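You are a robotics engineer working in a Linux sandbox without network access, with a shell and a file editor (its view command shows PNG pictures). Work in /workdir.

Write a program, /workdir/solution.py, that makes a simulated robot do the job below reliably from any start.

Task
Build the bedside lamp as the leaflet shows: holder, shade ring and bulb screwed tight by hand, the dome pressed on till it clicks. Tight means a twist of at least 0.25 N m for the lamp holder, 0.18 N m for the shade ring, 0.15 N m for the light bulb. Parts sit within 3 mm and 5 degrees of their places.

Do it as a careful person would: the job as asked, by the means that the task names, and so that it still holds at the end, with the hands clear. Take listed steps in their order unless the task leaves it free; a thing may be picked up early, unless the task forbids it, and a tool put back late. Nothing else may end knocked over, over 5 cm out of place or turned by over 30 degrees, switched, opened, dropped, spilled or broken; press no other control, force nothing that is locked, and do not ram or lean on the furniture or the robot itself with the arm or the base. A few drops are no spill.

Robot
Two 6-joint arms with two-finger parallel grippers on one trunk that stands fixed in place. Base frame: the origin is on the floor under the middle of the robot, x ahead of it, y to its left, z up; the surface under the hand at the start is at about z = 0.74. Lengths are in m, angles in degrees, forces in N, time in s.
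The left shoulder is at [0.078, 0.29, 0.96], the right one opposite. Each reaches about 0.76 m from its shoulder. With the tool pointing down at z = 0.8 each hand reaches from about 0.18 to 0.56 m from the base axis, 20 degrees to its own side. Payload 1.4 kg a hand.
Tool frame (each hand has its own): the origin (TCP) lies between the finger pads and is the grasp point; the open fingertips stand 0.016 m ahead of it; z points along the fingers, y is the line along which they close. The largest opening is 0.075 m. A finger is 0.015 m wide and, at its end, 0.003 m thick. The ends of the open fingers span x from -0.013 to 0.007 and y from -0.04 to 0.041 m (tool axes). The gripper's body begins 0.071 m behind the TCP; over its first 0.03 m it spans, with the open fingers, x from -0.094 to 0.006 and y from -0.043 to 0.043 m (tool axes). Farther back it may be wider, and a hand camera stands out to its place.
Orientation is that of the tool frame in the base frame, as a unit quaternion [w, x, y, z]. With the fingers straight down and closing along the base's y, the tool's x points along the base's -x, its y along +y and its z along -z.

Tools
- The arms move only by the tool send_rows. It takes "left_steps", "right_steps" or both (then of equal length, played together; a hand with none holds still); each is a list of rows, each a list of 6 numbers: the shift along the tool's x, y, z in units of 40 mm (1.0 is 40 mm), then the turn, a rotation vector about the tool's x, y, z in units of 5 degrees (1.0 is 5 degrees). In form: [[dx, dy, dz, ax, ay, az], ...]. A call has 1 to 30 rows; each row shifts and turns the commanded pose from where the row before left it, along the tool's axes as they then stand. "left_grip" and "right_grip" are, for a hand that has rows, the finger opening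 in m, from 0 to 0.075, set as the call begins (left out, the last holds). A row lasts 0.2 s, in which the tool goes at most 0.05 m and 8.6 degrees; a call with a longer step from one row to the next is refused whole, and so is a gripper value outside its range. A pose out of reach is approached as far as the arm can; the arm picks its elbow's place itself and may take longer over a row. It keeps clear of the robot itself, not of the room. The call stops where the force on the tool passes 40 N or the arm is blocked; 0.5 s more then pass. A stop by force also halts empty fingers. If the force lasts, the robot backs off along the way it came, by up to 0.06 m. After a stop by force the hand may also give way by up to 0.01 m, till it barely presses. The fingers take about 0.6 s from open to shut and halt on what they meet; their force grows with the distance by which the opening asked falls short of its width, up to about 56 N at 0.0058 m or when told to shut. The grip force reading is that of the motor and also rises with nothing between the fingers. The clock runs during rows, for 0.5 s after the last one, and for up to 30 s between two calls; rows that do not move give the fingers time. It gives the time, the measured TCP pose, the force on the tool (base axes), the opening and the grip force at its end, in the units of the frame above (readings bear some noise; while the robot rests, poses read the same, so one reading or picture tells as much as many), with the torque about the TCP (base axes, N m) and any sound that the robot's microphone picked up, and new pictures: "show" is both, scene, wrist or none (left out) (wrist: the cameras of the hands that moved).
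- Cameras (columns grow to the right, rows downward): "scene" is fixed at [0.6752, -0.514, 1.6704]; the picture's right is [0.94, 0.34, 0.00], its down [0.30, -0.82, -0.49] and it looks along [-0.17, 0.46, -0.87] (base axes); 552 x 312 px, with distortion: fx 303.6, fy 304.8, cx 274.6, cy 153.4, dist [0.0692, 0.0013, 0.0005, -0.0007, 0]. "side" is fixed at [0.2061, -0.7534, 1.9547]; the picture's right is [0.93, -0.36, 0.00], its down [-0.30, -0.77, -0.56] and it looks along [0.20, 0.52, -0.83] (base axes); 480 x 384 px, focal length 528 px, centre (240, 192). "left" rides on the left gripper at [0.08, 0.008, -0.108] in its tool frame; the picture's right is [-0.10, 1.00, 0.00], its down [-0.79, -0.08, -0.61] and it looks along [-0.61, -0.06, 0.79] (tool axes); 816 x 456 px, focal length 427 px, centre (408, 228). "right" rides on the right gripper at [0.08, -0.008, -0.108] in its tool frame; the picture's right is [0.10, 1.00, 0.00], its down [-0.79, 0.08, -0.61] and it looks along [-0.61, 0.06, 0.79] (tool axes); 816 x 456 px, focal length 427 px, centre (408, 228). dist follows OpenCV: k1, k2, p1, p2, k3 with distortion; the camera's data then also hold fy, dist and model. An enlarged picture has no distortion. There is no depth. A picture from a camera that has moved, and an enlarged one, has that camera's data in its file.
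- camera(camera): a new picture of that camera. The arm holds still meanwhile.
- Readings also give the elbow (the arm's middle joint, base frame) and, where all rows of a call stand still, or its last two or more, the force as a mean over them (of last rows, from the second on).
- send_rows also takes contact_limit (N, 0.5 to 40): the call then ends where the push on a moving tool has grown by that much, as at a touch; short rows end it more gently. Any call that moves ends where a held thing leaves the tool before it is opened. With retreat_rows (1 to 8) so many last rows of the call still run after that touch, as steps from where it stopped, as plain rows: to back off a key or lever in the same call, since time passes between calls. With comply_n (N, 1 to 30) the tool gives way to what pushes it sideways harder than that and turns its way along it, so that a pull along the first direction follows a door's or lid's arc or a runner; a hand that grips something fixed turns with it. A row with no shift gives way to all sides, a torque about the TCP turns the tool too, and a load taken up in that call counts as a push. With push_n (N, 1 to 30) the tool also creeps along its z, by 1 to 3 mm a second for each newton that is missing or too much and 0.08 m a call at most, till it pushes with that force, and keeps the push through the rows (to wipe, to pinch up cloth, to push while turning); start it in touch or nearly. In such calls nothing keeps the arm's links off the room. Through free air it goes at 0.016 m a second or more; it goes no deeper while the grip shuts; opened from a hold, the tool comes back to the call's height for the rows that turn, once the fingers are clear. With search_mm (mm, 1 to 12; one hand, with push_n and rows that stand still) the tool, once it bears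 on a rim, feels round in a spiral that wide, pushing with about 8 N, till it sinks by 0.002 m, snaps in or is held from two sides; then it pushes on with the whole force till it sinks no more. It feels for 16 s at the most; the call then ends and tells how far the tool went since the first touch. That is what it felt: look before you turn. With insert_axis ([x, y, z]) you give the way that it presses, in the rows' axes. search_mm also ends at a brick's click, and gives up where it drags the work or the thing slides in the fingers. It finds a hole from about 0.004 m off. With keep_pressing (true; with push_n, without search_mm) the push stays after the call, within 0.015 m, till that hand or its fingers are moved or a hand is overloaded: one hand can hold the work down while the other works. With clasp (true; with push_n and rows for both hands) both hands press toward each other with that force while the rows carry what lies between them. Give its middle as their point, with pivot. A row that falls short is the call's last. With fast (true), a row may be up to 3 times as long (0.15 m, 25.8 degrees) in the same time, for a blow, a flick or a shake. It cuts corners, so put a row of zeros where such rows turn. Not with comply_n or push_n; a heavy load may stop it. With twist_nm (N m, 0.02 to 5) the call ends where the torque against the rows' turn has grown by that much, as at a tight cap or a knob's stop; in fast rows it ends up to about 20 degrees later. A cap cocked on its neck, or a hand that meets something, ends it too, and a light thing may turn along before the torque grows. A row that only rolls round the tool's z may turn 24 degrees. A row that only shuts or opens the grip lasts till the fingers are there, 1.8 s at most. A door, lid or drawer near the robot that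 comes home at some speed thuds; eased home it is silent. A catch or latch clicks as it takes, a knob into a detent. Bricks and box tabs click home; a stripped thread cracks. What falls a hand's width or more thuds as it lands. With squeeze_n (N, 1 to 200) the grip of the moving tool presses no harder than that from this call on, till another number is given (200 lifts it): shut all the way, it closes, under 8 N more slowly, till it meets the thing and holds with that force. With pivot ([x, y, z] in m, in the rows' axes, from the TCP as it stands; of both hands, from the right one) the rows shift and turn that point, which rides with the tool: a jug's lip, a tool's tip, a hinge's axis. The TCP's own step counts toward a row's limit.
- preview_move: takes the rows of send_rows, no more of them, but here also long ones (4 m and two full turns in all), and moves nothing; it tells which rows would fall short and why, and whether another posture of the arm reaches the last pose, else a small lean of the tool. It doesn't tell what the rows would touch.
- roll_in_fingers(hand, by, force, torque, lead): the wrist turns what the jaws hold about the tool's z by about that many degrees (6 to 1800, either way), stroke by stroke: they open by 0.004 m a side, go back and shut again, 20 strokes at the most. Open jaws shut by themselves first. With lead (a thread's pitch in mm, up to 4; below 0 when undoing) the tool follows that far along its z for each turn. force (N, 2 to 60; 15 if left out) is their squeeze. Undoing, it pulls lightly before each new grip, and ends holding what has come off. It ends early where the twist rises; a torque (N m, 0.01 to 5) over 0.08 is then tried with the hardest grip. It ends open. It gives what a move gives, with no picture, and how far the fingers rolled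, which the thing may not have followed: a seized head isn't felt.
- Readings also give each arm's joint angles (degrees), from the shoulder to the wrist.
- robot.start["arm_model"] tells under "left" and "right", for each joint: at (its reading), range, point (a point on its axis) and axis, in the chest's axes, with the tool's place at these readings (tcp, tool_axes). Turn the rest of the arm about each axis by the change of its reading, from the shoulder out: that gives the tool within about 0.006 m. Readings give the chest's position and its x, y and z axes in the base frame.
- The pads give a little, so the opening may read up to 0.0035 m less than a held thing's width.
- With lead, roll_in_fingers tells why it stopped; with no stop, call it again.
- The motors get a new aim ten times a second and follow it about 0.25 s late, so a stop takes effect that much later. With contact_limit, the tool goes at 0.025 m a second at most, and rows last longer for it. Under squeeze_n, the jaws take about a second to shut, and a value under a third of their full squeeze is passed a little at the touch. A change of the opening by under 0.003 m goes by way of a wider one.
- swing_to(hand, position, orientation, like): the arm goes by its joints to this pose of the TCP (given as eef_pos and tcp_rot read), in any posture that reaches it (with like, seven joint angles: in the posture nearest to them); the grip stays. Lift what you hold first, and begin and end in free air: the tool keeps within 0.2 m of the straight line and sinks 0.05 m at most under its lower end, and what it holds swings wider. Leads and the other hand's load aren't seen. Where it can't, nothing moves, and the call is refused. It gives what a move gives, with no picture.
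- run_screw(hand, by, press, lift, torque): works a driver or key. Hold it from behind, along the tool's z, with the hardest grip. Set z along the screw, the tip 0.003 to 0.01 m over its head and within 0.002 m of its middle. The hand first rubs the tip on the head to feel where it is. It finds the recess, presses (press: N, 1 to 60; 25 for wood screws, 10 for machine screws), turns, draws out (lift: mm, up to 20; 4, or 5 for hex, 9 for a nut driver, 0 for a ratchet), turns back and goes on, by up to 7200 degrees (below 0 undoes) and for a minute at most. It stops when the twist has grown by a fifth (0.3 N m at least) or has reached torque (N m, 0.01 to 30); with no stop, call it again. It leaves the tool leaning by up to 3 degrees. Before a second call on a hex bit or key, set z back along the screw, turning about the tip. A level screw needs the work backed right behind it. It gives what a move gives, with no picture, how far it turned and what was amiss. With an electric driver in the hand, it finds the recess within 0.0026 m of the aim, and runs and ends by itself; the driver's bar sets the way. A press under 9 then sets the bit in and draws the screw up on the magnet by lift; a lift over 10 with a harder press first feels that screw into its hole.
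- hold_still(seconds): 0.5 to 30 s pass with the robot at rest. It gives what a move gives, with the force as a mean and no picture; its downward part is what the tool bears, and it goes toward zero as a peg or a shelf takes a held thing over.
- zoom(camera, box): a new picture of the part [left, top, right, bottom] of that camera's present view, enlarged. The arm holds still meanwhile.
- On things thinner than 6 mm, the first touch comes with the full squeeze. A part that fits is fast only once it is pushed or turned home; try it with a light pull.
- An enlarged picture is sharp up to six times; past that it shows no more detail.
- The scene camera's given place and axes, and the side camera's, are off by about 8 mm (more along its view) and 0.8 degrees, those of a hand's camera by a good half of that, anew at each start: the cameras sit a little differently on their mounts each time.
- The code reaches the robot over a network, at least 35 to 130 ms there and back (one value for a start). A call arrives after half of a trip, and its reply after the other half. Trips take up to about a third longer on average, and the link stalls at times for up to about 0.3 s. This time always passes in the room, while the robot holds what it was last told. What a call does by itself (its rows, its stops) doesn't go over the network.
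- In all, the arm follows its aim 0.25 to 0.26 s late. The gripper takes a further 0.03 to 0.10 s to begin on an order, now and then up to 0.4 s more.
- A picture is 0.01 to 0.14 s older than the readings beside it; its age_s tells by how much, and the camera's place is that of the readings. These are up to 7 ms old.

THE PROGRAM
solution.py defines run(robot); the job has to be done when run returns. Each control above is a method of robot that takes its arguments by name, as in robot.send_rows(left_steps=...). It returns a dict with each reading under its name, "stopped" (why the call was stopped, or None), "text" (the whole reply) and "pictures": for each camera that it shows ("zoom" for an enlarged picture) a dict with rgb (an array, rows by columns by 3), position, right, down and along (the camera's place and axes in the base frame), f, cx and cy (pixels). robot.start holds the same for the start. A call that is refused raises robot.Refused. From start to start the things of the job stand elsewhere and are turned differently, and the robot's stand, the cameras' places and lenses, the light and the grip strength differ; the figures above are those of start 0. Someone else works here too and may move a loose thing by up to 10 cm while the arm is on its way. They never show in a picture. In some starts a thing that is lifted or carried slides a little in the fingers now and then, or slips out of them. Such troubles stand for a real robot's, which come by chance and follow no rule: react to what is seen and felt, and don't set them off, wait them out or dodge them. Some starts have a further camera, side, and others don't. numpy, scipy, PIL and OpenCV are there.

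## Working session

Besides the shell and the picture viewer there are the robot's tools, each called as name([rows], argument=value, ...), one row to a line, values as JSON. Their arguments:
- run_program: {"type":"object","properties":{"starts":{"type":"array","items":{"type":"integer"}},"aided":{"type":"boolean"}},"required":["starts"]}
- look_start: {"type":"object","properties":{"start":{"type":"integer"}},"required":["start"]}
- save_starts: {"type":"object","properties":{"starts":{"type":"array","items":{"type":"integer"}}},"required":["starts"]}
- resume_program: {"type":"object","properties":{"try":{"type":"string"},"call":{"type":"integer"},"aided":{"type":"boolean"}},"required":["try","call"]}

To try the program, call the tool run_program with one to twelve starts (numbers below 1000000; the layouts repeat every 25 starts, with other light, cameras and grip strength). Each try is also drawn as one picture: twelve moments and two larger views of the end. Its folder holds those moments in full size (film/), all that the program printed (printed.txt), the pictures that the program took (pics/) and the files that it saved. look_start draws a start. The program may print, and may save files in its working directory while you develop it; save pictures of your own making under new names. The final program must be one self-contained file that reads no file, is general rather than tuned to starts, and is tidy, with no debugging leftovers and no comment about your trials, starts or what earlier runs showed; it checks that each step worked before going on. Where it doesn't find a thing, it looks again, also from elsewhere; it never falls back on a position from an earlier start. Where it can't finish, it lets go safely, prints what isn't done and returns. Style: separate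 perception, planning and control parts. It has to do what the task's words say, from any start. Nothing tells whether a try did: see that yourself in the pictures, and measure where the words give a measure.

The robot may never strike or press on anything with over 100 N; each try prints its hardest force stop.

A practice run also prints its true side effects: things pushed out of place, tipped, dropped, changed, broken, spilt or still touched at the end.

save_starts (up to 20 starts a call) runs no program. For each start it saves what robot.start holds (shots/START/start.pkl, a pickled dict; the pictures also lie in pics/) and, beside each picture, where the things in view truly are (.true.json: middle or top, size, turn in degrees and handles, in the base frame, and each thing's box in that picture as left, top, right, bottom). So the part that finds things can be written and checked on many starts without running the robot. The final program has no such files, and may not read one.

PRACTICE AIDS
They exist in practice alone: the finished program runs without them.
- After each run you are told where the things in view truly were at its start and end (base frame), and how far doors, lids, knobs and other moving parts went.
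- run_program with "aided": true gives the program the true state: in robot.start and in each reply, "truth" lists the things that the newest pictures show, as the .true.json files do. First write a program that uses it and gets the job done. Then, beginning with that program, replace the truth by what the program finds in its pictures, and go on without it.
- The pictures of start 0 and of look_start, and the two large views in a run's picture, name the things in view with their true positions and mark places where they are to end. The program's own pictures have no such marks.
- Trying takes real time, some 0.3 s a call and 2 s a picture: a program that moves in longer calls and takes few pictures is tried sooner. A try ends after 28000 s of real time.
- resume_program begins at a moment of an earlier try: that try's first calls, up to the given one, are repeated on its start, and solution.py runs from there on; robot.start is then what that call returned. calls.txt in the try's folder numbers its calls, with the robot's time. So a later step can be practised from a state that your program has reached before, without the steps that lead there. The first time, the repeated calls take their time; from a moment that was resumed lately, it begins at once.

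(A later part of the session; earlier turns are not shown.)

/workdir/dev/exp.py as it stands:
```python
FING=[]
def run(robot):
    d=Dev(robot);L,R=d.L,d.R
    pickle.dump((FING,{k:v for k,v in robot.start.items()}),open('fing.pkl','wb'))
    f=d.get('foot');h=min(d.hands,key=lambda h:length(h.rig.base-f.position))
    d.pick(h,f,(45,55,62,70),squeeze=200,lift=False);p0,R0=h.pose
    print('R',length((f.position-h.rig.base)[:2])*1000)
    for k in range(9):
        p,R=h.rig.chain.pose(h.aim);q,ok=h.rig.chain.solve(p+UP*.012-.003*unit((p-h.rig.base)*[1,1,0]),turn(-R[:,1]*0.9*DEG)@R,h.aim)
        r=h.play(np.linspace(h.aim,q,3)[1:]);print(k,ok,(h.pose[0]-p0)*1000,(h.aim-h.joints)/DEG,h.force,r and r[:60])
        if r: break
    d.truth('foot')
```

```bash
cd /workdir; ls; wc -l src/* dev/*.py; cat build.sh; cat src/a_head.py
```

```text
build.sh
dev
pics
runs
shots
solution.py
src
start0
view
  324 src/a_head.py
  317 src/b_see.py
  184 src/c_plan.py
  156 src/d_move.py
   16 dev/an1.py
   17 dev/an2.py
   29 dev/an3.py
   20 dev/an4.py
   21 dev/an5.py
   36 dev/an6.py
   38 dev/an7.py
   12 dev/an8.py
  117 dev/base.py
   12 dev/exp.py
   64 dev/fing.py
   69 dev/fitprof.py
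   18 dev/harness.py
   42 dev/kin.py
   23 dev/lay.py
   36 dev/lib0.py
    5 dev/load.py
   15 dev/mont.py
   17 dev/plot.py
    7 dev/truth.py
  147 dev/vis.py
 1742 total
#!/bin/bash
cd /workdir
if [ "$1" = final ]; then cat src/*.py > solution.py; else cat src/*.py dev/harness.py ${@:-dev/base.py dev/exp.py} > solution.py; fi
python -c "exec(open('/workdir/solution.py').read())"
"""Builds the bedside lamp with two arms.

The file has four parts: geometry, perception, planning and control, followed by the job itself.
Lengths are in metres and angles in radians unless a name or a comment says otherwise.
"""
import cv2
import numpy as np
from scipy.spatial import ConvexHull
from scipy.spatial.transform import Rotation

MM = 0.001
DEG = np.pi / 180
TABLE = 0.74
UP = np.array([0.0, 0.0, 1.0])
SIDES = ("left", "right")


class Trouble(Exception):
    """A step did not work out."""


# ======================================================================================
# Geometry
# ======================================================================================

def turn(vector):
    """Rotation matrix (or matrices) of a rotation vector."""
    vector = np.asarray(vector, float)
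    return Rotation.from_rotvec(vector.reshape(-1, 3)).as_matrix().reshape(vector.shape[:-1] + (3, 3))


def turn_vector(matrix):
    """Rotation vector(s) of a rotation matrix."""
    return Rotation.from_matrix(matrix.reshape(-1, 3, 3)).as_rotvec().reshape(matrix.shape[:-2] + (3,))


def unit(vector):
    return vector / np.maximum(np.linalg.norm(vector, axis=-1, keepdims=True), 1e-12)


def length(vector):
    return np.linalg.norm(vector, axis=-1)


def apply(matrix, vector):
    return (matrix @ np.asarray(vector)[..., None])[..., 0]


def inverse(matrix):
    return np.swapaxes(matrix, -1, -2)


def turn_onto(source, target):
    """The shortest rotation that takes one direction onto another."""
    axis = np.cross(source, target)
    return turn(unit(axis) * np.arctan2(length(axis), source @ target))


def angle_between(first, second):
    return np.arccos(np.clip(unit(first) @ unit(second), -1, 1))


def heading(angle):
    return np.array([np.cos(angle), np.sin(angle), 0.0])


def bearing(vector):
    return np.arctan2(vector[..., 1], vector[..., 0])


def tool_axes(yaw, pitch=0.0):
    """Tool pointing down, then pitched away from its camera's side, then yawed."""
    return turn(np.multiply.outer(yaw, UP)) @ turn(np.multiply.outer(pitch, [0, -1, 0])) @ np.diag([-1.0, 1, -1])


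class Chain:
    """Kinematics of one arm. Every method takes one posture or an array of them."""

    JOINTS = [0, 1, 3, 4, 5, 6]

    def __init__(self, model, chest_position, chest_axes):
        chest = np.array(chest_axes, float)
        self.points = np.array(model["point"])[self.JOINTS] @ chest + chest_position
        self.axes = unit(np.array(model["axis"])[self.JOINTS] @ chest)
        self.rest = np.array(model["at"])[self.JOINTS] * DEG
        self.limits = np.array(model["range"])[self.JOINTS].T * DEG
        self.tcp = np.array(model["tcp"]) @ chest + chest_position
        self.tool = turn(turn_vector((np.array(model["tool_axes"]) @ chest).T))
        self.cross = np.cross(np.eye(3), self.axes[:, None])

    def frames(self, joints):
        """The tool's position and axes, and each joint's point and axis."""
        angle = (joints - self.rest)[..., None, None]
        own = np.eye(3) + np.sin(angle) * self.cross + (1 - np.cos(angle)) * (self.cross @ self.cross)
        shape = joints.shape[:-1]
        rotation, point = np.broadcast_to(np.eye(3), shape + (3, 3)), np.broadcast_to(self.points[0], shape + (3,))
        points, axes = [], []
        for k, link in enumerate(np.diff(np.vstack([self.points, self.tcp]), axis=0)):
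            points.append(point)
            axes.append(rotation @ self.axes[k])
            rotation = rotation @ own[..., k, :, :]
            point = point + rotation @ link
        return point, rotation @ self.tool, np.stack(points, -2), np.stack(axes, -2)

    def pose(self, joints):
        return self.frames(joints)[:2]

    def mismatch(self, joints, position, rotation):
        """The step from the tool's pose to the given one, and the arm's Jacobian."""
        tcp, tool, points, axes = self.frames(joints)
        step = np.concatenate([position - tcp, turn_vector(rotation @ inverse(tool))], -1)
        return step, inverse(np.concatenate([np.cross(axes, tcp[..., None, :] - points), axes], -1))

    def solve(self, position, rotation, seed=None):
        """Joint angles for a pose, elbow up, and whether they reach it."""
        if seed is None:
            seed = np.broadcast_to(np.array([0, 30, 80, 45, 90, 0]) * DEG, np.shape(position)[:-1] + (6,)).copy()
            seed[..., 0] = bearing(position - self.points[0])
            off = bearing(np.cross(rotation[..., 1], UP)) - seed[..., 0]
            seed[..., 5] = -((off + np.pi) % (2 * np.pi) - np.pi)
        joints = np.broadcast_to(seed, np.shape(position)[:-1] + (6,))
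        for _ in range(30):
            step, jacobian = self.mismatch(joints, position, rotation)
            if np.abs(step).max() < 2e-5:
                break
            change = np.linalg.solve(inverse(jacobian) @ jacobian + 1e-5 * np.eye(6), inverse(jacobian) @ step[..., None])[..., 0]
            change *= np.minimum(1, 0.4 / np.maximum(np.abs(change).max(-1, keepdims=True), 1e-12))
            joints = np.clip(joints + change, self.limits[0] - 8 * DEG, self.limits[1] + 8 * DEG)
        return joints, np.abs(step).max(-1) < 2e-4

    def measured(self, reply, side):
        """Joint angles of a reply, sharpened with its finer reading of the tool's position."""
        joints = np.array(reply[side + "_joint angles"])[self.JOINTS] * DEG
        w, x, y, z = reply[side + "_tcp_rot"]
        step, jacobian = self.mismatch(joints, np.array(reply[side + "_eef_pos"]), Rotation.from_quat([x, y, z, w]).as_matrix())
        weighted = jacobian.T / np.repeat([0.1 * MM, 0.05 * DEG], 3) ** 2
        return joints + np.linalg.solve(weighted @ jacobian + np.eye(6) / (0.03 * DEG) ** 2, weighted @ step)


def arc(r, z, wide, high, first, last):
    angles = np.linspace(first, last, 14) * DEG
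    return list(zip(r + wide * np.cos(angles), z + high * np.sin(angles)))


class Shape:
    """A solid of revolution, given by its section as (radius, height) corners in millimetres."""

    GRAIN = 0.25 * MM

    def __init__(self, corners, colour):
        section = np.array(corners, float) * MM
        self.colour = colour
        self.radius, self.height = section.max(0)
        sides = np.roll(section, -1, 0) - section
        normals = unit(sides[:, ::-1] * [1, -1])
        before = np.roll(normals, 1, 0)
        sharp = (normals * before).sum(1) < np.cos(25 * DEG)
        first = np.where(sharp[:, None], normals, unit(normals + before))
        last = np.where(np.roll(sharp, -1)[:, None], normals, np.roll(first, -1, 0))
        skin = []
        for k in np.flatnonzero(section[:, 0] + np.roll(section[:, 0], -1) > 0):
            t = np.linspace(0, 1, int(40 * length(sides[k]) / max(self.radius, self.height)) + 2)[:, None]
            skin.append(np.hstack([section[k] + t * sides[k], first[k] + t * (last[k] - first[k])]))
        self.skin = np.vstack(skin)
        self.creases = section[sharp & (section[:, 0] > 0)]
        filled = np.zeros((int(self.height / self.GRAIN) + 9, int(self.radius / self.GRAIN) + 9), np.uint8)
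        cv2.fillPoly(filled, [np.round((section / self.GRAIN + [0, 4]) * 16).astype(np.int32)], 1, shift=4)
        self.solid = cv2.erode(filled, np.ones((3, 3), np.uint8)) > 0
        self.cloud = self._spread(self.skin[:, :2], 6 * MM)

    @staticmethod
    def _spread(section, spacing):
        """Points over the surface, about a spacing apart."""
        kept = [section[0]]
        for point in section:
            if length(point - kept[-1]) > 0.8 * spacing:
                kept.append(point)
        rings = []
        for r, z in kept:
            angles = np.linspace(0, 2 * np.pi, int(np.clip(2 * np.pi * r / spacing, 6, 28)), endpoint=False) + z * 300
            rings.append(np.stack([r * np.cos(angles), r * np.sin(angles), np.full_like(angles, z)], 1))
        return np.vstack(rings)

    def hides(self, points, eye):
        """Which points the solid hides from the eye (all in the solid's own frame)."""
        rays = unit(eye - points)
        middle = UP * self.height / 2 - points
        nearest = (middle * rays).sum(1)
        half = np.sqrt(np.maximum(self.radius ** 2 + self.height ** 2 / 4 - (middle ** 2).sum(1) + nearest ** 2, 0))
        near = (half > 0) & (nearest + half > 0)
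        start = np.maximum(nearest - half, 0.4 * MM)[near, None]
        steps = start + np.maximum((nearest + half)[near, None] - start, 0) * np.linspace(0, 1, 70) ** 1.5
        along = points[near, None] + steps[..., None] * rays[near, None]
        row = np.clip(along[..., 2] / self.GRAIN + 4.5, 0, self.solid.shape[0] - 1).astype(int)
        column = np.clip(np.hypot(along[..., 0], along[..., 1]) / self.GRAIN + 0.5, 0, self.solid.shape[1] - 1).astype(int)
        hidden = np.zeros(len(points), bool)
        hidden[near] = self.solid[row, column].any(1)
        return hidden

    def edges(self, eye, count=72):
        """Visible points of the contour and the creases, with their normals across the sight line."""
        facing = bearing(eye)
        angles = facing + (np.arange(count) + 0.5) * 2 * np.pi / count
        r, z, nr, nz = self.skin.T
        level, sweep = nr * r + nz * (z - eye[2]), nr * np.hypot(eye[0], eye[1])
        grazing = level[:, None] - sweep[:, None] * np.cos(angles - facing)
        i, j = np.nonzero(grazing[:-1] * grazing[1:] < 0)
        share = (grazing[i, j] / (grazing[i, j] - grazing[i + 1, j]))[:, None]
        flank = np.abs(level) < np.abs(sweep)
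        aside = np.arccos(level[flank] / sweep[flank])
        skin = np.vstack([self.skin[i] * (1 - share) + self.skin[i + 1] * share, self.skin[flank], self.skin[flank]])
        around = np.concatenate([angles[j], facing + aside, facing - aside])
        outward = np.stack([np.cos(around), np.sin(around), 0 * around], 1)
        points, normals = [outward * skin[:, :1] + UP * skin[:, 1:2]], [outward * skin[:, 2:3] + UP * skin[:, 3:]]
        outward = np.stack([np.cos(angles), np.sin(angles), 0 * angles], 1)
        for r, z in self.creases:
            points.append(outward * r + UP * z)
            normals.append(np.cross(np.cross(UP, outward), points[-1] - eye))
        points, normals = np.vstack(points), np.vstack(normals)
        seen = ~self.hides(points, eye)
        return points[seen], normals[seen]

    def distance(self, points):
        """Distance from the cylinder that encloses the solid."""
        return np.maximum(length(points[..., :2]) - self.radius, np.abs(points[..., 2] - self.height / 2) - self.height / 2)

    def face(self, eye):
        """Points of the surface that the eye sees."""
        return self.cloud[~self.hides(self.cloud, eye)]


SHAPES = {
    "foot": Shape([(0, 0), (57.5, 0), (57.5, 15), (56, 16.5), (4.8, 16.5), (4.8, 139.5), (3, 141.5), (0, 141.5)], "grey"),
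    "cover": Shape([(60, 0), (62.3, 0), (62.3, 16.2), (59.3, 19.2), (16, 20.3), (13, 23.4), (13, 34.2), (5.4, 34.2),
                    (5.4, 18), (60, 18)], "dark"),
    "collar": Shape([(5.4, 0), (13, 0), (15, 2), (15, 9), (13, 11), (5.4, 11)], "brass"),
    "sleeve": Shape([(5.4, 0), (12, 0), (12, 40), (5.4, 40)], "walnut"),
    "bead": Shape([(5.4, 0)] + arc(9.4, 12, 10.6, 12, -90, 90) + [(5.4, 24)], "green"),
    "spacer": Shape([(5.4, 0), (22, 0), (22, 9), (21, 10), (5.4, 10)], "dark"),
    "holder": Shape([(0, 0), (23, 0), (23, 14), (18.7, 14), (18.7, 41.5), (17, 44), (14.7, 44), (14.7, 17), (0, 17)], "dark"),
    "shade": Shape([(19.4, 0), (54, 0), (70, 39.5), (67.5, 39.5), (52, 2), (19.4, 2)], "linen"),
    "ring": Shape([(19, 0), (24.7, 0), (24.7, 16), (19, 16)], "white"),
    "bulb": Shape([(0, 0), (5.8, 0), (13, 6.4), (13, 20.5), (13.6, 21.5), (15.5, 32.2)] + arc(0, 53.7, 22.5, 22.5, -27, 90), "white"),
    "dome": Shape([(0, 0), (66, 0), (66, 5)] + arc(0, 5, 70.3, 54.6, 0, 81) + [(11, 61.8), (7.1, 61.8), (7.1, 75.5), (0, 75.5)], "white"),
    "stand": Shape([(0, 0), (27, 0), (27, 23), (13.7, 23), (13.7, 5), (0, 5)], "beech"),
}


class Thing:
    """A shape at a place: the middle of its underside, and its axis."""

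    def __init__(self, name, position, axis=UP, shape=None):
        self.name, self.shape = name, shape or SHAPES[name]
        self.position, self.axis = np.array(position, float), np.array(axis, float)

    @property
    def axes(self):
        return turn_onto(UP, self.axis)

    @property
    def middle(self):
        return self.at(self.shape.height / 2)

    @property
    def cloud(self):
        return self.shape.cloud @ self.axes.T + self.position

    def at(self, height):
        return self.position + self.axis * height

    def moved(self, position, axis=None):
        return Thing(self.name, position, self.axis if axis is None else axis, self.shape)

    def carried(self, position, rotation):
        """This thing, given in a tool's frame, as it lies in the room."""
        return self.moved(position + rotation @ self.position, rotation @ self.axis)

    def within(self, position, rotation):
        """This thing as it lies in a tool's frame."""
        return self.moved((self.position - position) @ rotation, self.axis @ rotation)

    def hides(self, points, eye):
        axes = self.axes
        return self.shape.hides((points - self.position) @ axes, (eye - self.position) @ axes)


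class Block:
    """A convex piece of the gripper, in the tool's frame."""

    def __init__(self, corners):
        self.corners = np.array(corners, float) * MM
        planes = ConvexHull(self.corners).equations
        self.planes = planes[np.unique(planes.round(5), axis=0, return_index=True)[1]]

    @staticmethod
    def box(xs, ys, zs):
        return Block([(x, y, z) for x in xs for y in ys for z in zs])

    def distance(self, points):
        return (points @ self.planes[:, :3].T + self.planes[:, 3]).max(-1)

    def hides(self, points, eye, grow):
        start = self.planes[:, :3] @ eye + self.planes[:, 3] - grow
        rate = (points - eye) @ self.planes[:, :3].T
        crossing = -start / np.where(np.abs(rate) < 1e-12, 1e-12, rate)
        return np.maximum(np.where(rate < 0, crossing, 0).max(1), 0) < np.minimum(np.where(rate >= 0, crossing, 1).min(1), 1)


# A finger's y is counted outward from its pad.
FINGER = [Block([(7.5, 0, 15), (-4, 0, 15), (7.5, 3, 15), (-4, 3, 15), (8, 0, -14), (8, 6.5, -14), (-29, 0, -14), (-29, 5, -14)]),
          Block([(8, 0, -14), (8, 6.5, -14), (-29, 0, -14), (-29, 5, -14), (-45, 0, -32), (-45, 8, -32),
                 (9, 0, -71), (9, 28, -71), (-94, 0, -71), (-94, 10, -71)])]
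PALM = Block.box((-94, 7), (-46, 46), (-105, -71))
RACKS = Block.box((-94, 9), (-70, 70), (-105, -58))
WRIST = Block.box((-84, -4), (-40, 40), (-180, -105))
CAMERA = Block.box((0, 100), (-24, 24), (-132, -92))
FINGER_EDGES = np.array([[(8.45, 23.19, -56.69), (7.82, 6.08, -13.83)], [(7.82, 6.08, -13.83), (7.70, 1.96, 9.81)],
                         [(7.70, 1.96, 9.81), (4.84, 1.16, 12.72)], [(-3.49, -1.29, 13.71), (-43.71, 0.95, -31.74)]]) * MM
OPEN = 75 * MM


def from_pad(points, opening):
    """Tool-frame points as the nearer finger has them."""
    return np.stack([points[..., 0], np.abs(points[..., 1]) - opening / 2, points[..., 2]], -1)
```

```bash
cd /workdir; cat src/b_see.py
```

```text
# ======================================================================================
# Perception
# ======================================================================================

class Rig:
    """An arm and its hand camera, with the errors that have been learnt about them.

    A posture is a pair of rows: the joint readings, and how far each joint's play is taken up (-1 to 1).
    The errors are joint offsets, joint play, a shift of the base, and a shift and a turn of the camera's mount.
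    """

    OFFSETS, PLAY, BASE, SHIFT, TURN = slice(0, 6), slice(6, 12), slice(12, 15), slice(15, 18), slice(18, 21)

    def __init__(self, start, side):
        self.side = side
        self.chain = Chain(start["arm_model"][side], start["chest position"], start["chest axes"])
        tcp, tool = self.chain.pose(self.chain.measured(start, side))
        picture = start["pictures"][side]
        self.eye = (picture["position"] - tcp) @ tool
        self.eye_axes = tool.T @ picture_axes(picture)
        self.expected = np.zeros(21)
        self.expected[self.PLAY] = np.array([-0.2, -0.07, -0.04, -0.04, -0.08, -0.09]) * DEG
        self.spread = np.concatenate([np.array([0.4, 0.5, 0.5, 4, 4, 4]) * DEG, [0.04 * DEG] * 6,
                                      [15 * MM] * 3, [4 * MM] * 3, [0.4 * DEG] * 3])
        self.errors = self.expected.copy()

    @property
    def base(self):
        return self.chain.points[0] + self.errors[self.BASE]

    def tool(self, posture, errors=None):
        errors = self.errors if errors is None else errors
        position, rotation = self.chain.pose(posture[..., 0, :] + errors[self.OFFSETS] + posture[..., 1, :] * errors[self.PLAY])
        return position + errors[self.BASE], rotation

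    def camera(self, posture, errors=None):
        errors = self.errors if errors is None else errors
        position, rotation = self.tool(posture, errors)
        rotation = rotation @ turn(errors[self.TURN])
        return position + rotation @ (self.eye + errors[self.SHIFT]), rotation @ self.eye_axes

    def frames(self, joints):
        """Like Chain.frames, for joint readings, in the room."""
        tcp, tool, points, axes = self.chain.frames(joints + self.errors[self.OFFSETS])
        return tcp + self.errors[self.BASE], tool, points + self.errors[self.BASE], axes

    def solve(self, position, rotation, seed=None):
        """Joint readings that put the tool at a pose, and their least distance from a joint limit (below 0: out of reach)."""
        offsets = self.errors[self.OFFSETS]
        joints, reached = self.chain.solve(position - self.errors[self.BASE], rotation, None if seed is None else seed + offsets)
        joints = joints - offsets
        room = np.minimum(joints - self.chain.limits[0], self.chain.limits[1] - joints).min(-1)
        return joints, np.where(reached, room, -1.0)


def picture_axes(picture):
    return turn(turn_vector(np.stack([picture["right"], picture["down"], picture["along"]], 1)))


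class View:
    """A picture with its camera. A hand camera's view also knows the arm's posture and the fingers' opening."""

    def __init__(self, picture, rig=None, posture=None, opening=None):
        self.rgb, self.focal = picture["rgb"], picture["f"]
        self.centre = np.array([picture["cx"], picture["cy"]]) - 0.5
        if "dist" in picture:
            lens = np.array([[self.focal, 0, self.centre[0]], [0, picture["fy"], self.centre[1]], [0, 0, 1]])
            ideal = np.array([[self.focal, 0, self.centre[0]], [0, self.focal, self.centre[1]], [0, 0, 1]])
            self.rgb = cv2.undistort(self.rgb, lens, np.array(picture["dist"]), None, ideal)
        self.image = cv2.GaussianBlur(self.rgb.astype(np.float32), (0, 0), 0.7) + 12
        self.size = np.array(self.rgb.shape[1::-1])
        self.position, self.axes = np.array(picture["position"], float), picture_axes(picture)
        self.rig, self.posture, self.opening = rig, posture, opening
        self.refresh()

    def refresh(self):
        """Takes over the rig's latest calibration."""
        if self.rig:
            self.position, self.axes = self.rig.camera(self.posture)
            self.tool = self.rig.tool(self.posture)

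    def local(self, points):
        return (points - self.position) @ self.axes

    def project(self, points):
        local = self.local(points)
        return local[..., :2] / np.maximum(local[..., 2:], 1e-3) * self.focal + self.centre

    def shows(self, points, others=(), grow=1.0 * MM):
        """Which points lie in the picture and behind neither the fingers nor the other things."""
        pixels = self.project(points)
        seen = (pixels > 2).all(1) & (pixels < self.size - 3).all(1) & (self.local(points)[:, 2] > 0.02)
        if self.rig:
            tcp, tool = self.tool
            own, eye = (points - tcp) @ tool, (self.position - tcp) @ tool
            seen &= ~RACKS.hides(own, eye, 1 * MM)
            for sign in (1, -1):
                flip, pad = np.array([1, sign, 1]), np.array([0, self.opening / 2, 0])
                for block in FINGER:
                    seen &= ~block.hides(own * flip - pad, eye * flip - pad, grow)
        for other in others:
            if seen.any():
                seen[seen] = ~other.hides(points[seen], self.position)
        return seen

    def across(self, normals):
        return unit((normals @ self.axes)[:, :2])

    def outline(self, thing, others=(), spacing=3.0):
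        """Points on the edges that a thing would show, and the edges' normals in the picture."""
        axes = thing.axes
        points, normals = thing.shape.edges((self.position - thing.position) @ axes)
        points, normals = points @ axes.T + thing.position, normals @ axes.T
        kept = np.unique((self.project(points) // spacing) @ [1, 5000], return_index=True)[1]
        kept = kept[self.shows(points[kept], others)]
        return points[kept], self.across(normals[kept])

    def leverage(self, points, normals):
        """How far each edge moves in the picture, along its normal, for a shift of its point."""
        local = self.local(points)
        slope = -(normals * local[:, :2]).sum(1, keepdims=True) / local[:, 2:]
        return np.hstack([normals, slope]) * self.focal / local[:, 2:] @ self.axes.T

    def contrast(self, points, normals, reach):
        """Slope of the picture, and its brightness, at each whole pixel from -reach to reach along the normals."""
        line = self.project(points)[:, None] + np.arange(-reach - 1, reach + 2)[:, None] * normals[:, None]
        total = 0
        for aside in (-1, 0, 1):
            where = (line + aside * normals[:, None, ::-1] * [-1, 1]).astype(np.float32)
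            total = total + cv2.remap(self.image, where[..., 0], where[..., 1], cv2.INTER_LINEAR, borderMode=cv2.BORDER_REPLICATE)
        return length(total[:, 2:] - total[:, :-2]) / 2, total[:, 1:-1].mean(2)

    def seek(self, points, normals, reach):
        """Offset in pixels of the likeliest edge near each point, and how much to trust it (0 to 1)."""
        reach = int(np.ceil(reach)) + 1
        slope, brightness = self.contrast(points, normals, reach)
        strength, offsets = (slope / brightness)[:, 1:-1], np.arange(1 - reach, reach)
        peaks = (slope[:, 1:-1] >= slope[:, :-2]) & (slope[:, 1:-1] >= slope[:, 2:])
        merit = peaks * np.minimum(strength, 0.08 + 0.1 * strength) * np.exp(-2 * (offsets / reach) ** 2)
        best, rows = merit.argmax(1), np.arange(len(points))
        before, peak, after = (slope[rows, best + k] for k in range(3))
        fine = np.clip(0.5 * (before - after) / np.minimum(before - 2 * peak + after, -1e-6), -0.5, 0.5)
        return offsets[best] + fine, np.clip(strength[rows, best] / 0.04, 0, 1) ** 2 * (merit.max(1) > 0)


def robust_step(jacobian, offsets, trust, scale, prior, pull):
    """Least-squares step that discounts outliers; prior is a precision, pull the step that it wants."""
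    step = np.zeros(len(prior))
    for _ in range(6):
        weight = trust / (1 + ((offsets - jacobian @ step) / scale) ** 2) ** 2
        information = jacobian.T @ (jacobian * weight[:, None])
        step = np.linalg.solve(information + prior, jacobian.T @ (weight * offsets) + prior @ pull)
    return step, information


class Fit:
    """A thing fitted to the edges in some views.

    spread holds how far it may move (x, y, z) and tilt; slack is how far off it may look at first.
    support is the share of its outline that was found, and shown the share that the views could show.
    """

    def __init__(self, views, thing, spread, slack, others=(), tilt=1e-5):
        self.thing, self.support, self.count = thing, 0.0, 0
        self.information = np.zeros((3, 3))
        pivot = thing.shape.height / 2
        prior = np.diag(1 / np.concatenate([np.broadcast_to(spread, 3), [tilt] * 3]) ** 2)
        for share in (1, 0.7, 0.45, 0.25, 0.1, 0, 0):
            rows = []
            middle = self.thing.at(pivot)
            for view in views:
                points, normals = view.outline(self.thing, others)
                if len(points):
                    reach = np.clip(share * slack * view.focal / length(middle - view.position), 2, 40)
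                    lever = view.leverage(points, normals)
                    rows.append((np.hstack([lever, np.cross(points - middle, lever)]), *view.seek(points, normals, reach),
                                 np.full(len(points), max(0.3 * reach, 0.7))))
            if not rows:
                self.support = 0.0
                return
            jacobian, offsets, trust, scale = (np.concatenate(column) for column in zip(*rows))
            pull = np.concatenate([thing.at(pivot) - middle, np.cross(self.thing.axis, thing.axis)])
            step, information = robust_step(jacobian, offsets, trust, scale, prior, pull)
            axis = turn(step[3:]) @ self.thing.axis
            self.thing = thing.moved(middle + step[:3] - axis * pivot, axis)
            self.count, self.information = len(offsets), information[:3, :3]
            self.support = np.mean((np.abs(offsets - jacobian @ step) < 1) & (trust > 0.2))


def find_fingers(rig, views):
    """Learns where the hand camera sits relative to the fingers, from their edges."""
    share = np.linspace(0.03, 0.97, 14)[:, None, None]
    along = (FINGER_EDGES[:, 0] + share * (FINGER_EDGES[:, 1] - FINGER_EDGES[:, 0])).reshape(-1, 3)
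    directions = np.tile(FINGER_EDGES[:, 1] - FINGER_EDGES[:, 0], (len(share), 1))

    def edges(view):
        tcp, tool = view.tool
        points = np.vstack([(along + [0, view.opening / 2, 0]) * [1, sign, 1] for sign in (1, -1)]) @ tool.T + tcp
        tangents = np.vstack([directions * [1, sign, 1] for sign in (1, -1)]) @ tool.T
        normals = view.across(np.cross(tangents, points - view.position))
        return points, normals, -view.leverage(points, normals) @ tool

    def shift_by(step):
        rig.errors[Rig.SHIFT] += step
        for view in views:
            view.refresh()

    shift_by(-rig.errors[Rig.SHIFT])
    shifts = np.stack(np.meshgrid(*[np.arange(-13, 14) * MM] * 3), -1).reshape(-1, 3)
    merit = 0
    for view in views:
        points, normals, lever = edges(view)
        strength = cv2.GaussianBlur(np.minimum(np.divide(*view.contrast(points, normals, 70)), 0.1), (9, 1), 2)
        merit = merit + strength[np.arange(len(points)), np.clip((shifts @ lever.T).round().astype(int) + 70, 0, 140)].sum(1)
    shift_by(shifts[merit.argmax()])
    for reach in (8, 6, 4, 3, 2, 2):
        rows = []
        for view in views:
            points, normals, lever = edges(view)
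            rows.append((lever, *view.seek(points, normals, reach)))
        lever, offsets, trust = (np.concatenate(column) for column in zip(*rows))
        shift_by(robust_step(lever, offsets, trust, 0.4 * reach, np.eye(3) / (5 * MM) ** 2, np.zeros(3))[0])
    rig.expected[Rig.SHIFT] = rig.errors[Rig.SHIFT]
    rig.spread[Rig.SHIFT] = 0.3 * MM
    return np.mean((np.abs(offsets) < 1) & (trust > 0.2))


def align_view(view, things):
    """Moves a badly placed view until the things' outlines lie on its edges."""
    gx, gy = (cv2.Sobel(np.log(view.image), cv2.CV_32F, *order) / 8 for order in ((1, 0), (0, 1)))
    maps = []
    for angle in np.arange(8) * np.pi / 8:
        c, s = np.cos(angle), np.sin(angle)
        directed = np.minimum(length(gx * c + gy * s), 0.1) - np.minimum(length(gy * c - gx * s), 0.1)
        maps.append(cv2.GaussianBlur(np.maximum(directed, 0), (0, 0), 3))
    points, normals = (np.concatenate(column) for column in zip(*(view.outline(thing, spacing=9) for thing in things)))
    if len(points) < 20:
        return
    kinds = np.round(bearing(normals) / np.pi * 8).astype(int) % 8
    sway = np.arange(-8, 8.1, 0.5)
    turns = turn(np.stack(np.meshgrid(sway, sway, np.arange(-7.5, 7.6, 1.5)), -1).reshape(-1, 3) * DEG)
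    maps, local, merit = np.array(maps), view.local(points), []
    for batch in np.array_split(turns, 12):
        turned = local @ batch
        pixels = (turned[..., :2] / turned[..., 2:] * view.focal + view.centre).round().astype(int)
        inside = (pixels >= 0).all(-1) & (pixels < view.size).all(-1)
        pixels = np.clip(pixels, 0, view.size - 1)
        merit.append((maps[kinds, pixels[..., 1], pixels[..., 0]] * inside).sum(1))
    position, axes = view.position, view.axes
    view.axes = axes @ turns[np.concatenate(merit).argmax()]
    prior = np.diag(1 / np.repeat([0.02, 0.1], 3) ** 2)
    for reach in (14, 10, 7, 5, 3):
        points, normals = (np.concatenate(column) for column in zip(*(view.outline(thing) for thing in things)))
        lever = view.leverage(points, normals)
        pull = np.concatenate([position - view.position, turn_vector(axes @ view.axes.T)])
        step = robust_step(-np.hstack([lever, np.cross(points - view.position, lever)]), *view.seek(points, normals, reach),
                           0.25 * reach, prior, pull)[0]
        view.position, view.axes = view.position + step[:3], turn(step[3:]) @ view.axes


class Calibration:
    """Finds both rigs' errors and the places of the things on the table together, from all sightings."""

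    def __init__(self, rigs):
        self.rigs = rigs
        self.sightings = {rig.side: [] for rig in rigs}
        self.guesses = {}

    def add(self, view, thing, fit):
        """Notes a fit of a thing that stands still."""
        self.guesses.setdefault(thing, thing.position.copy())
        seen = view.local(fit.thing.middle)
        ray, distance = unit(seen), length(seen)
        pixel = distance / view.focal
        depth = distance * (0.006 + 0.3 * pixel / thing.shape.radius)
        floor = np.eye(3) * ((0.3 * MM) ** 2 + (0.0015 * distance) ** 2) + np.outer(ray, ray) * depth ** 2
        covariance = view.axes.T @ np.linalg.inv(fit.information + np.eye(3)) @ view.axes + floor
        self.sightings[view.rig.side].append((thing, view.posture, seen, np.linalg.cholesky(np.linalg.inv(covariance)).T))

    def solve(self, rounds=3):
        things = list(self.guesses)
        size = 21 * len(self.rigs)
        for _ in range(rounds):
            precision = np.concatenate([rig.spread for rig in self.rigs] + [[30 * MM] * 2 * len(things)]) ** -2
            pull = np.concatenate([rig.expected - rig.errors for rig in self.rigs] + [(self.guesses[t] - t.position)[:2] for t in things])
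            normal, wanted = np.diag(precision), precision * pull
            for number, rig in enumerate(self.rigs):
                if not self.sightings[rig.side]:
                    continue
                owners, postures, seen, whiten = zip(*self.sightings[rig.side])
                postures, seen, whiten = np.array(postures), np.array(seen), np.array(whiten)
                middles = np.array([thing.middle for thing in owners])

                def misses(errors):
                    position, axes = rig.camera(postures, errors)
                    return apply(whiten, apply(inverse(axes), middles - position) - seen)

                miss = misses(rig.errors)
                jacobian = np.zeros((len(owners), 3, len(precision)))
                for k, nudge in enumerate(np.eye(21) * 1e-6):
                    jacobian[..., 21 * number + k] = (misses(rig.errors + nudge) - miss) / 1e-6
                by_place = whiten @ inverse(rig.camera(postures)[1])
                for row, thing in enumerate(owners):
                    column = size + 2 * things.index(thing)
                    jacobian[row, :, column:column + 2] = by_place[row, :, :2]
                scale = max(2.5, 1.5 * np.median(length(miss)))
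                weight = np.repeat(1 / (1 + (length(miss) / scale) ** 2), 3)
                jacobian = jacobian.reshape(-1, len(precision))
                normal += jacobian.T @ (jacobian * weight[:, None])
                wanted -= jacobian.T @ (weight * miss.ravel())
            step = np.linalg.solve(normal, wanted)
            for number, rig in enumerate(self.rigs):
                rig.errors += step[21 * number:21 * number + 21]
            for thing, shift in zip(things, step[size:].reshape(-1, 2)):
                thing.position[:2] += shift
```

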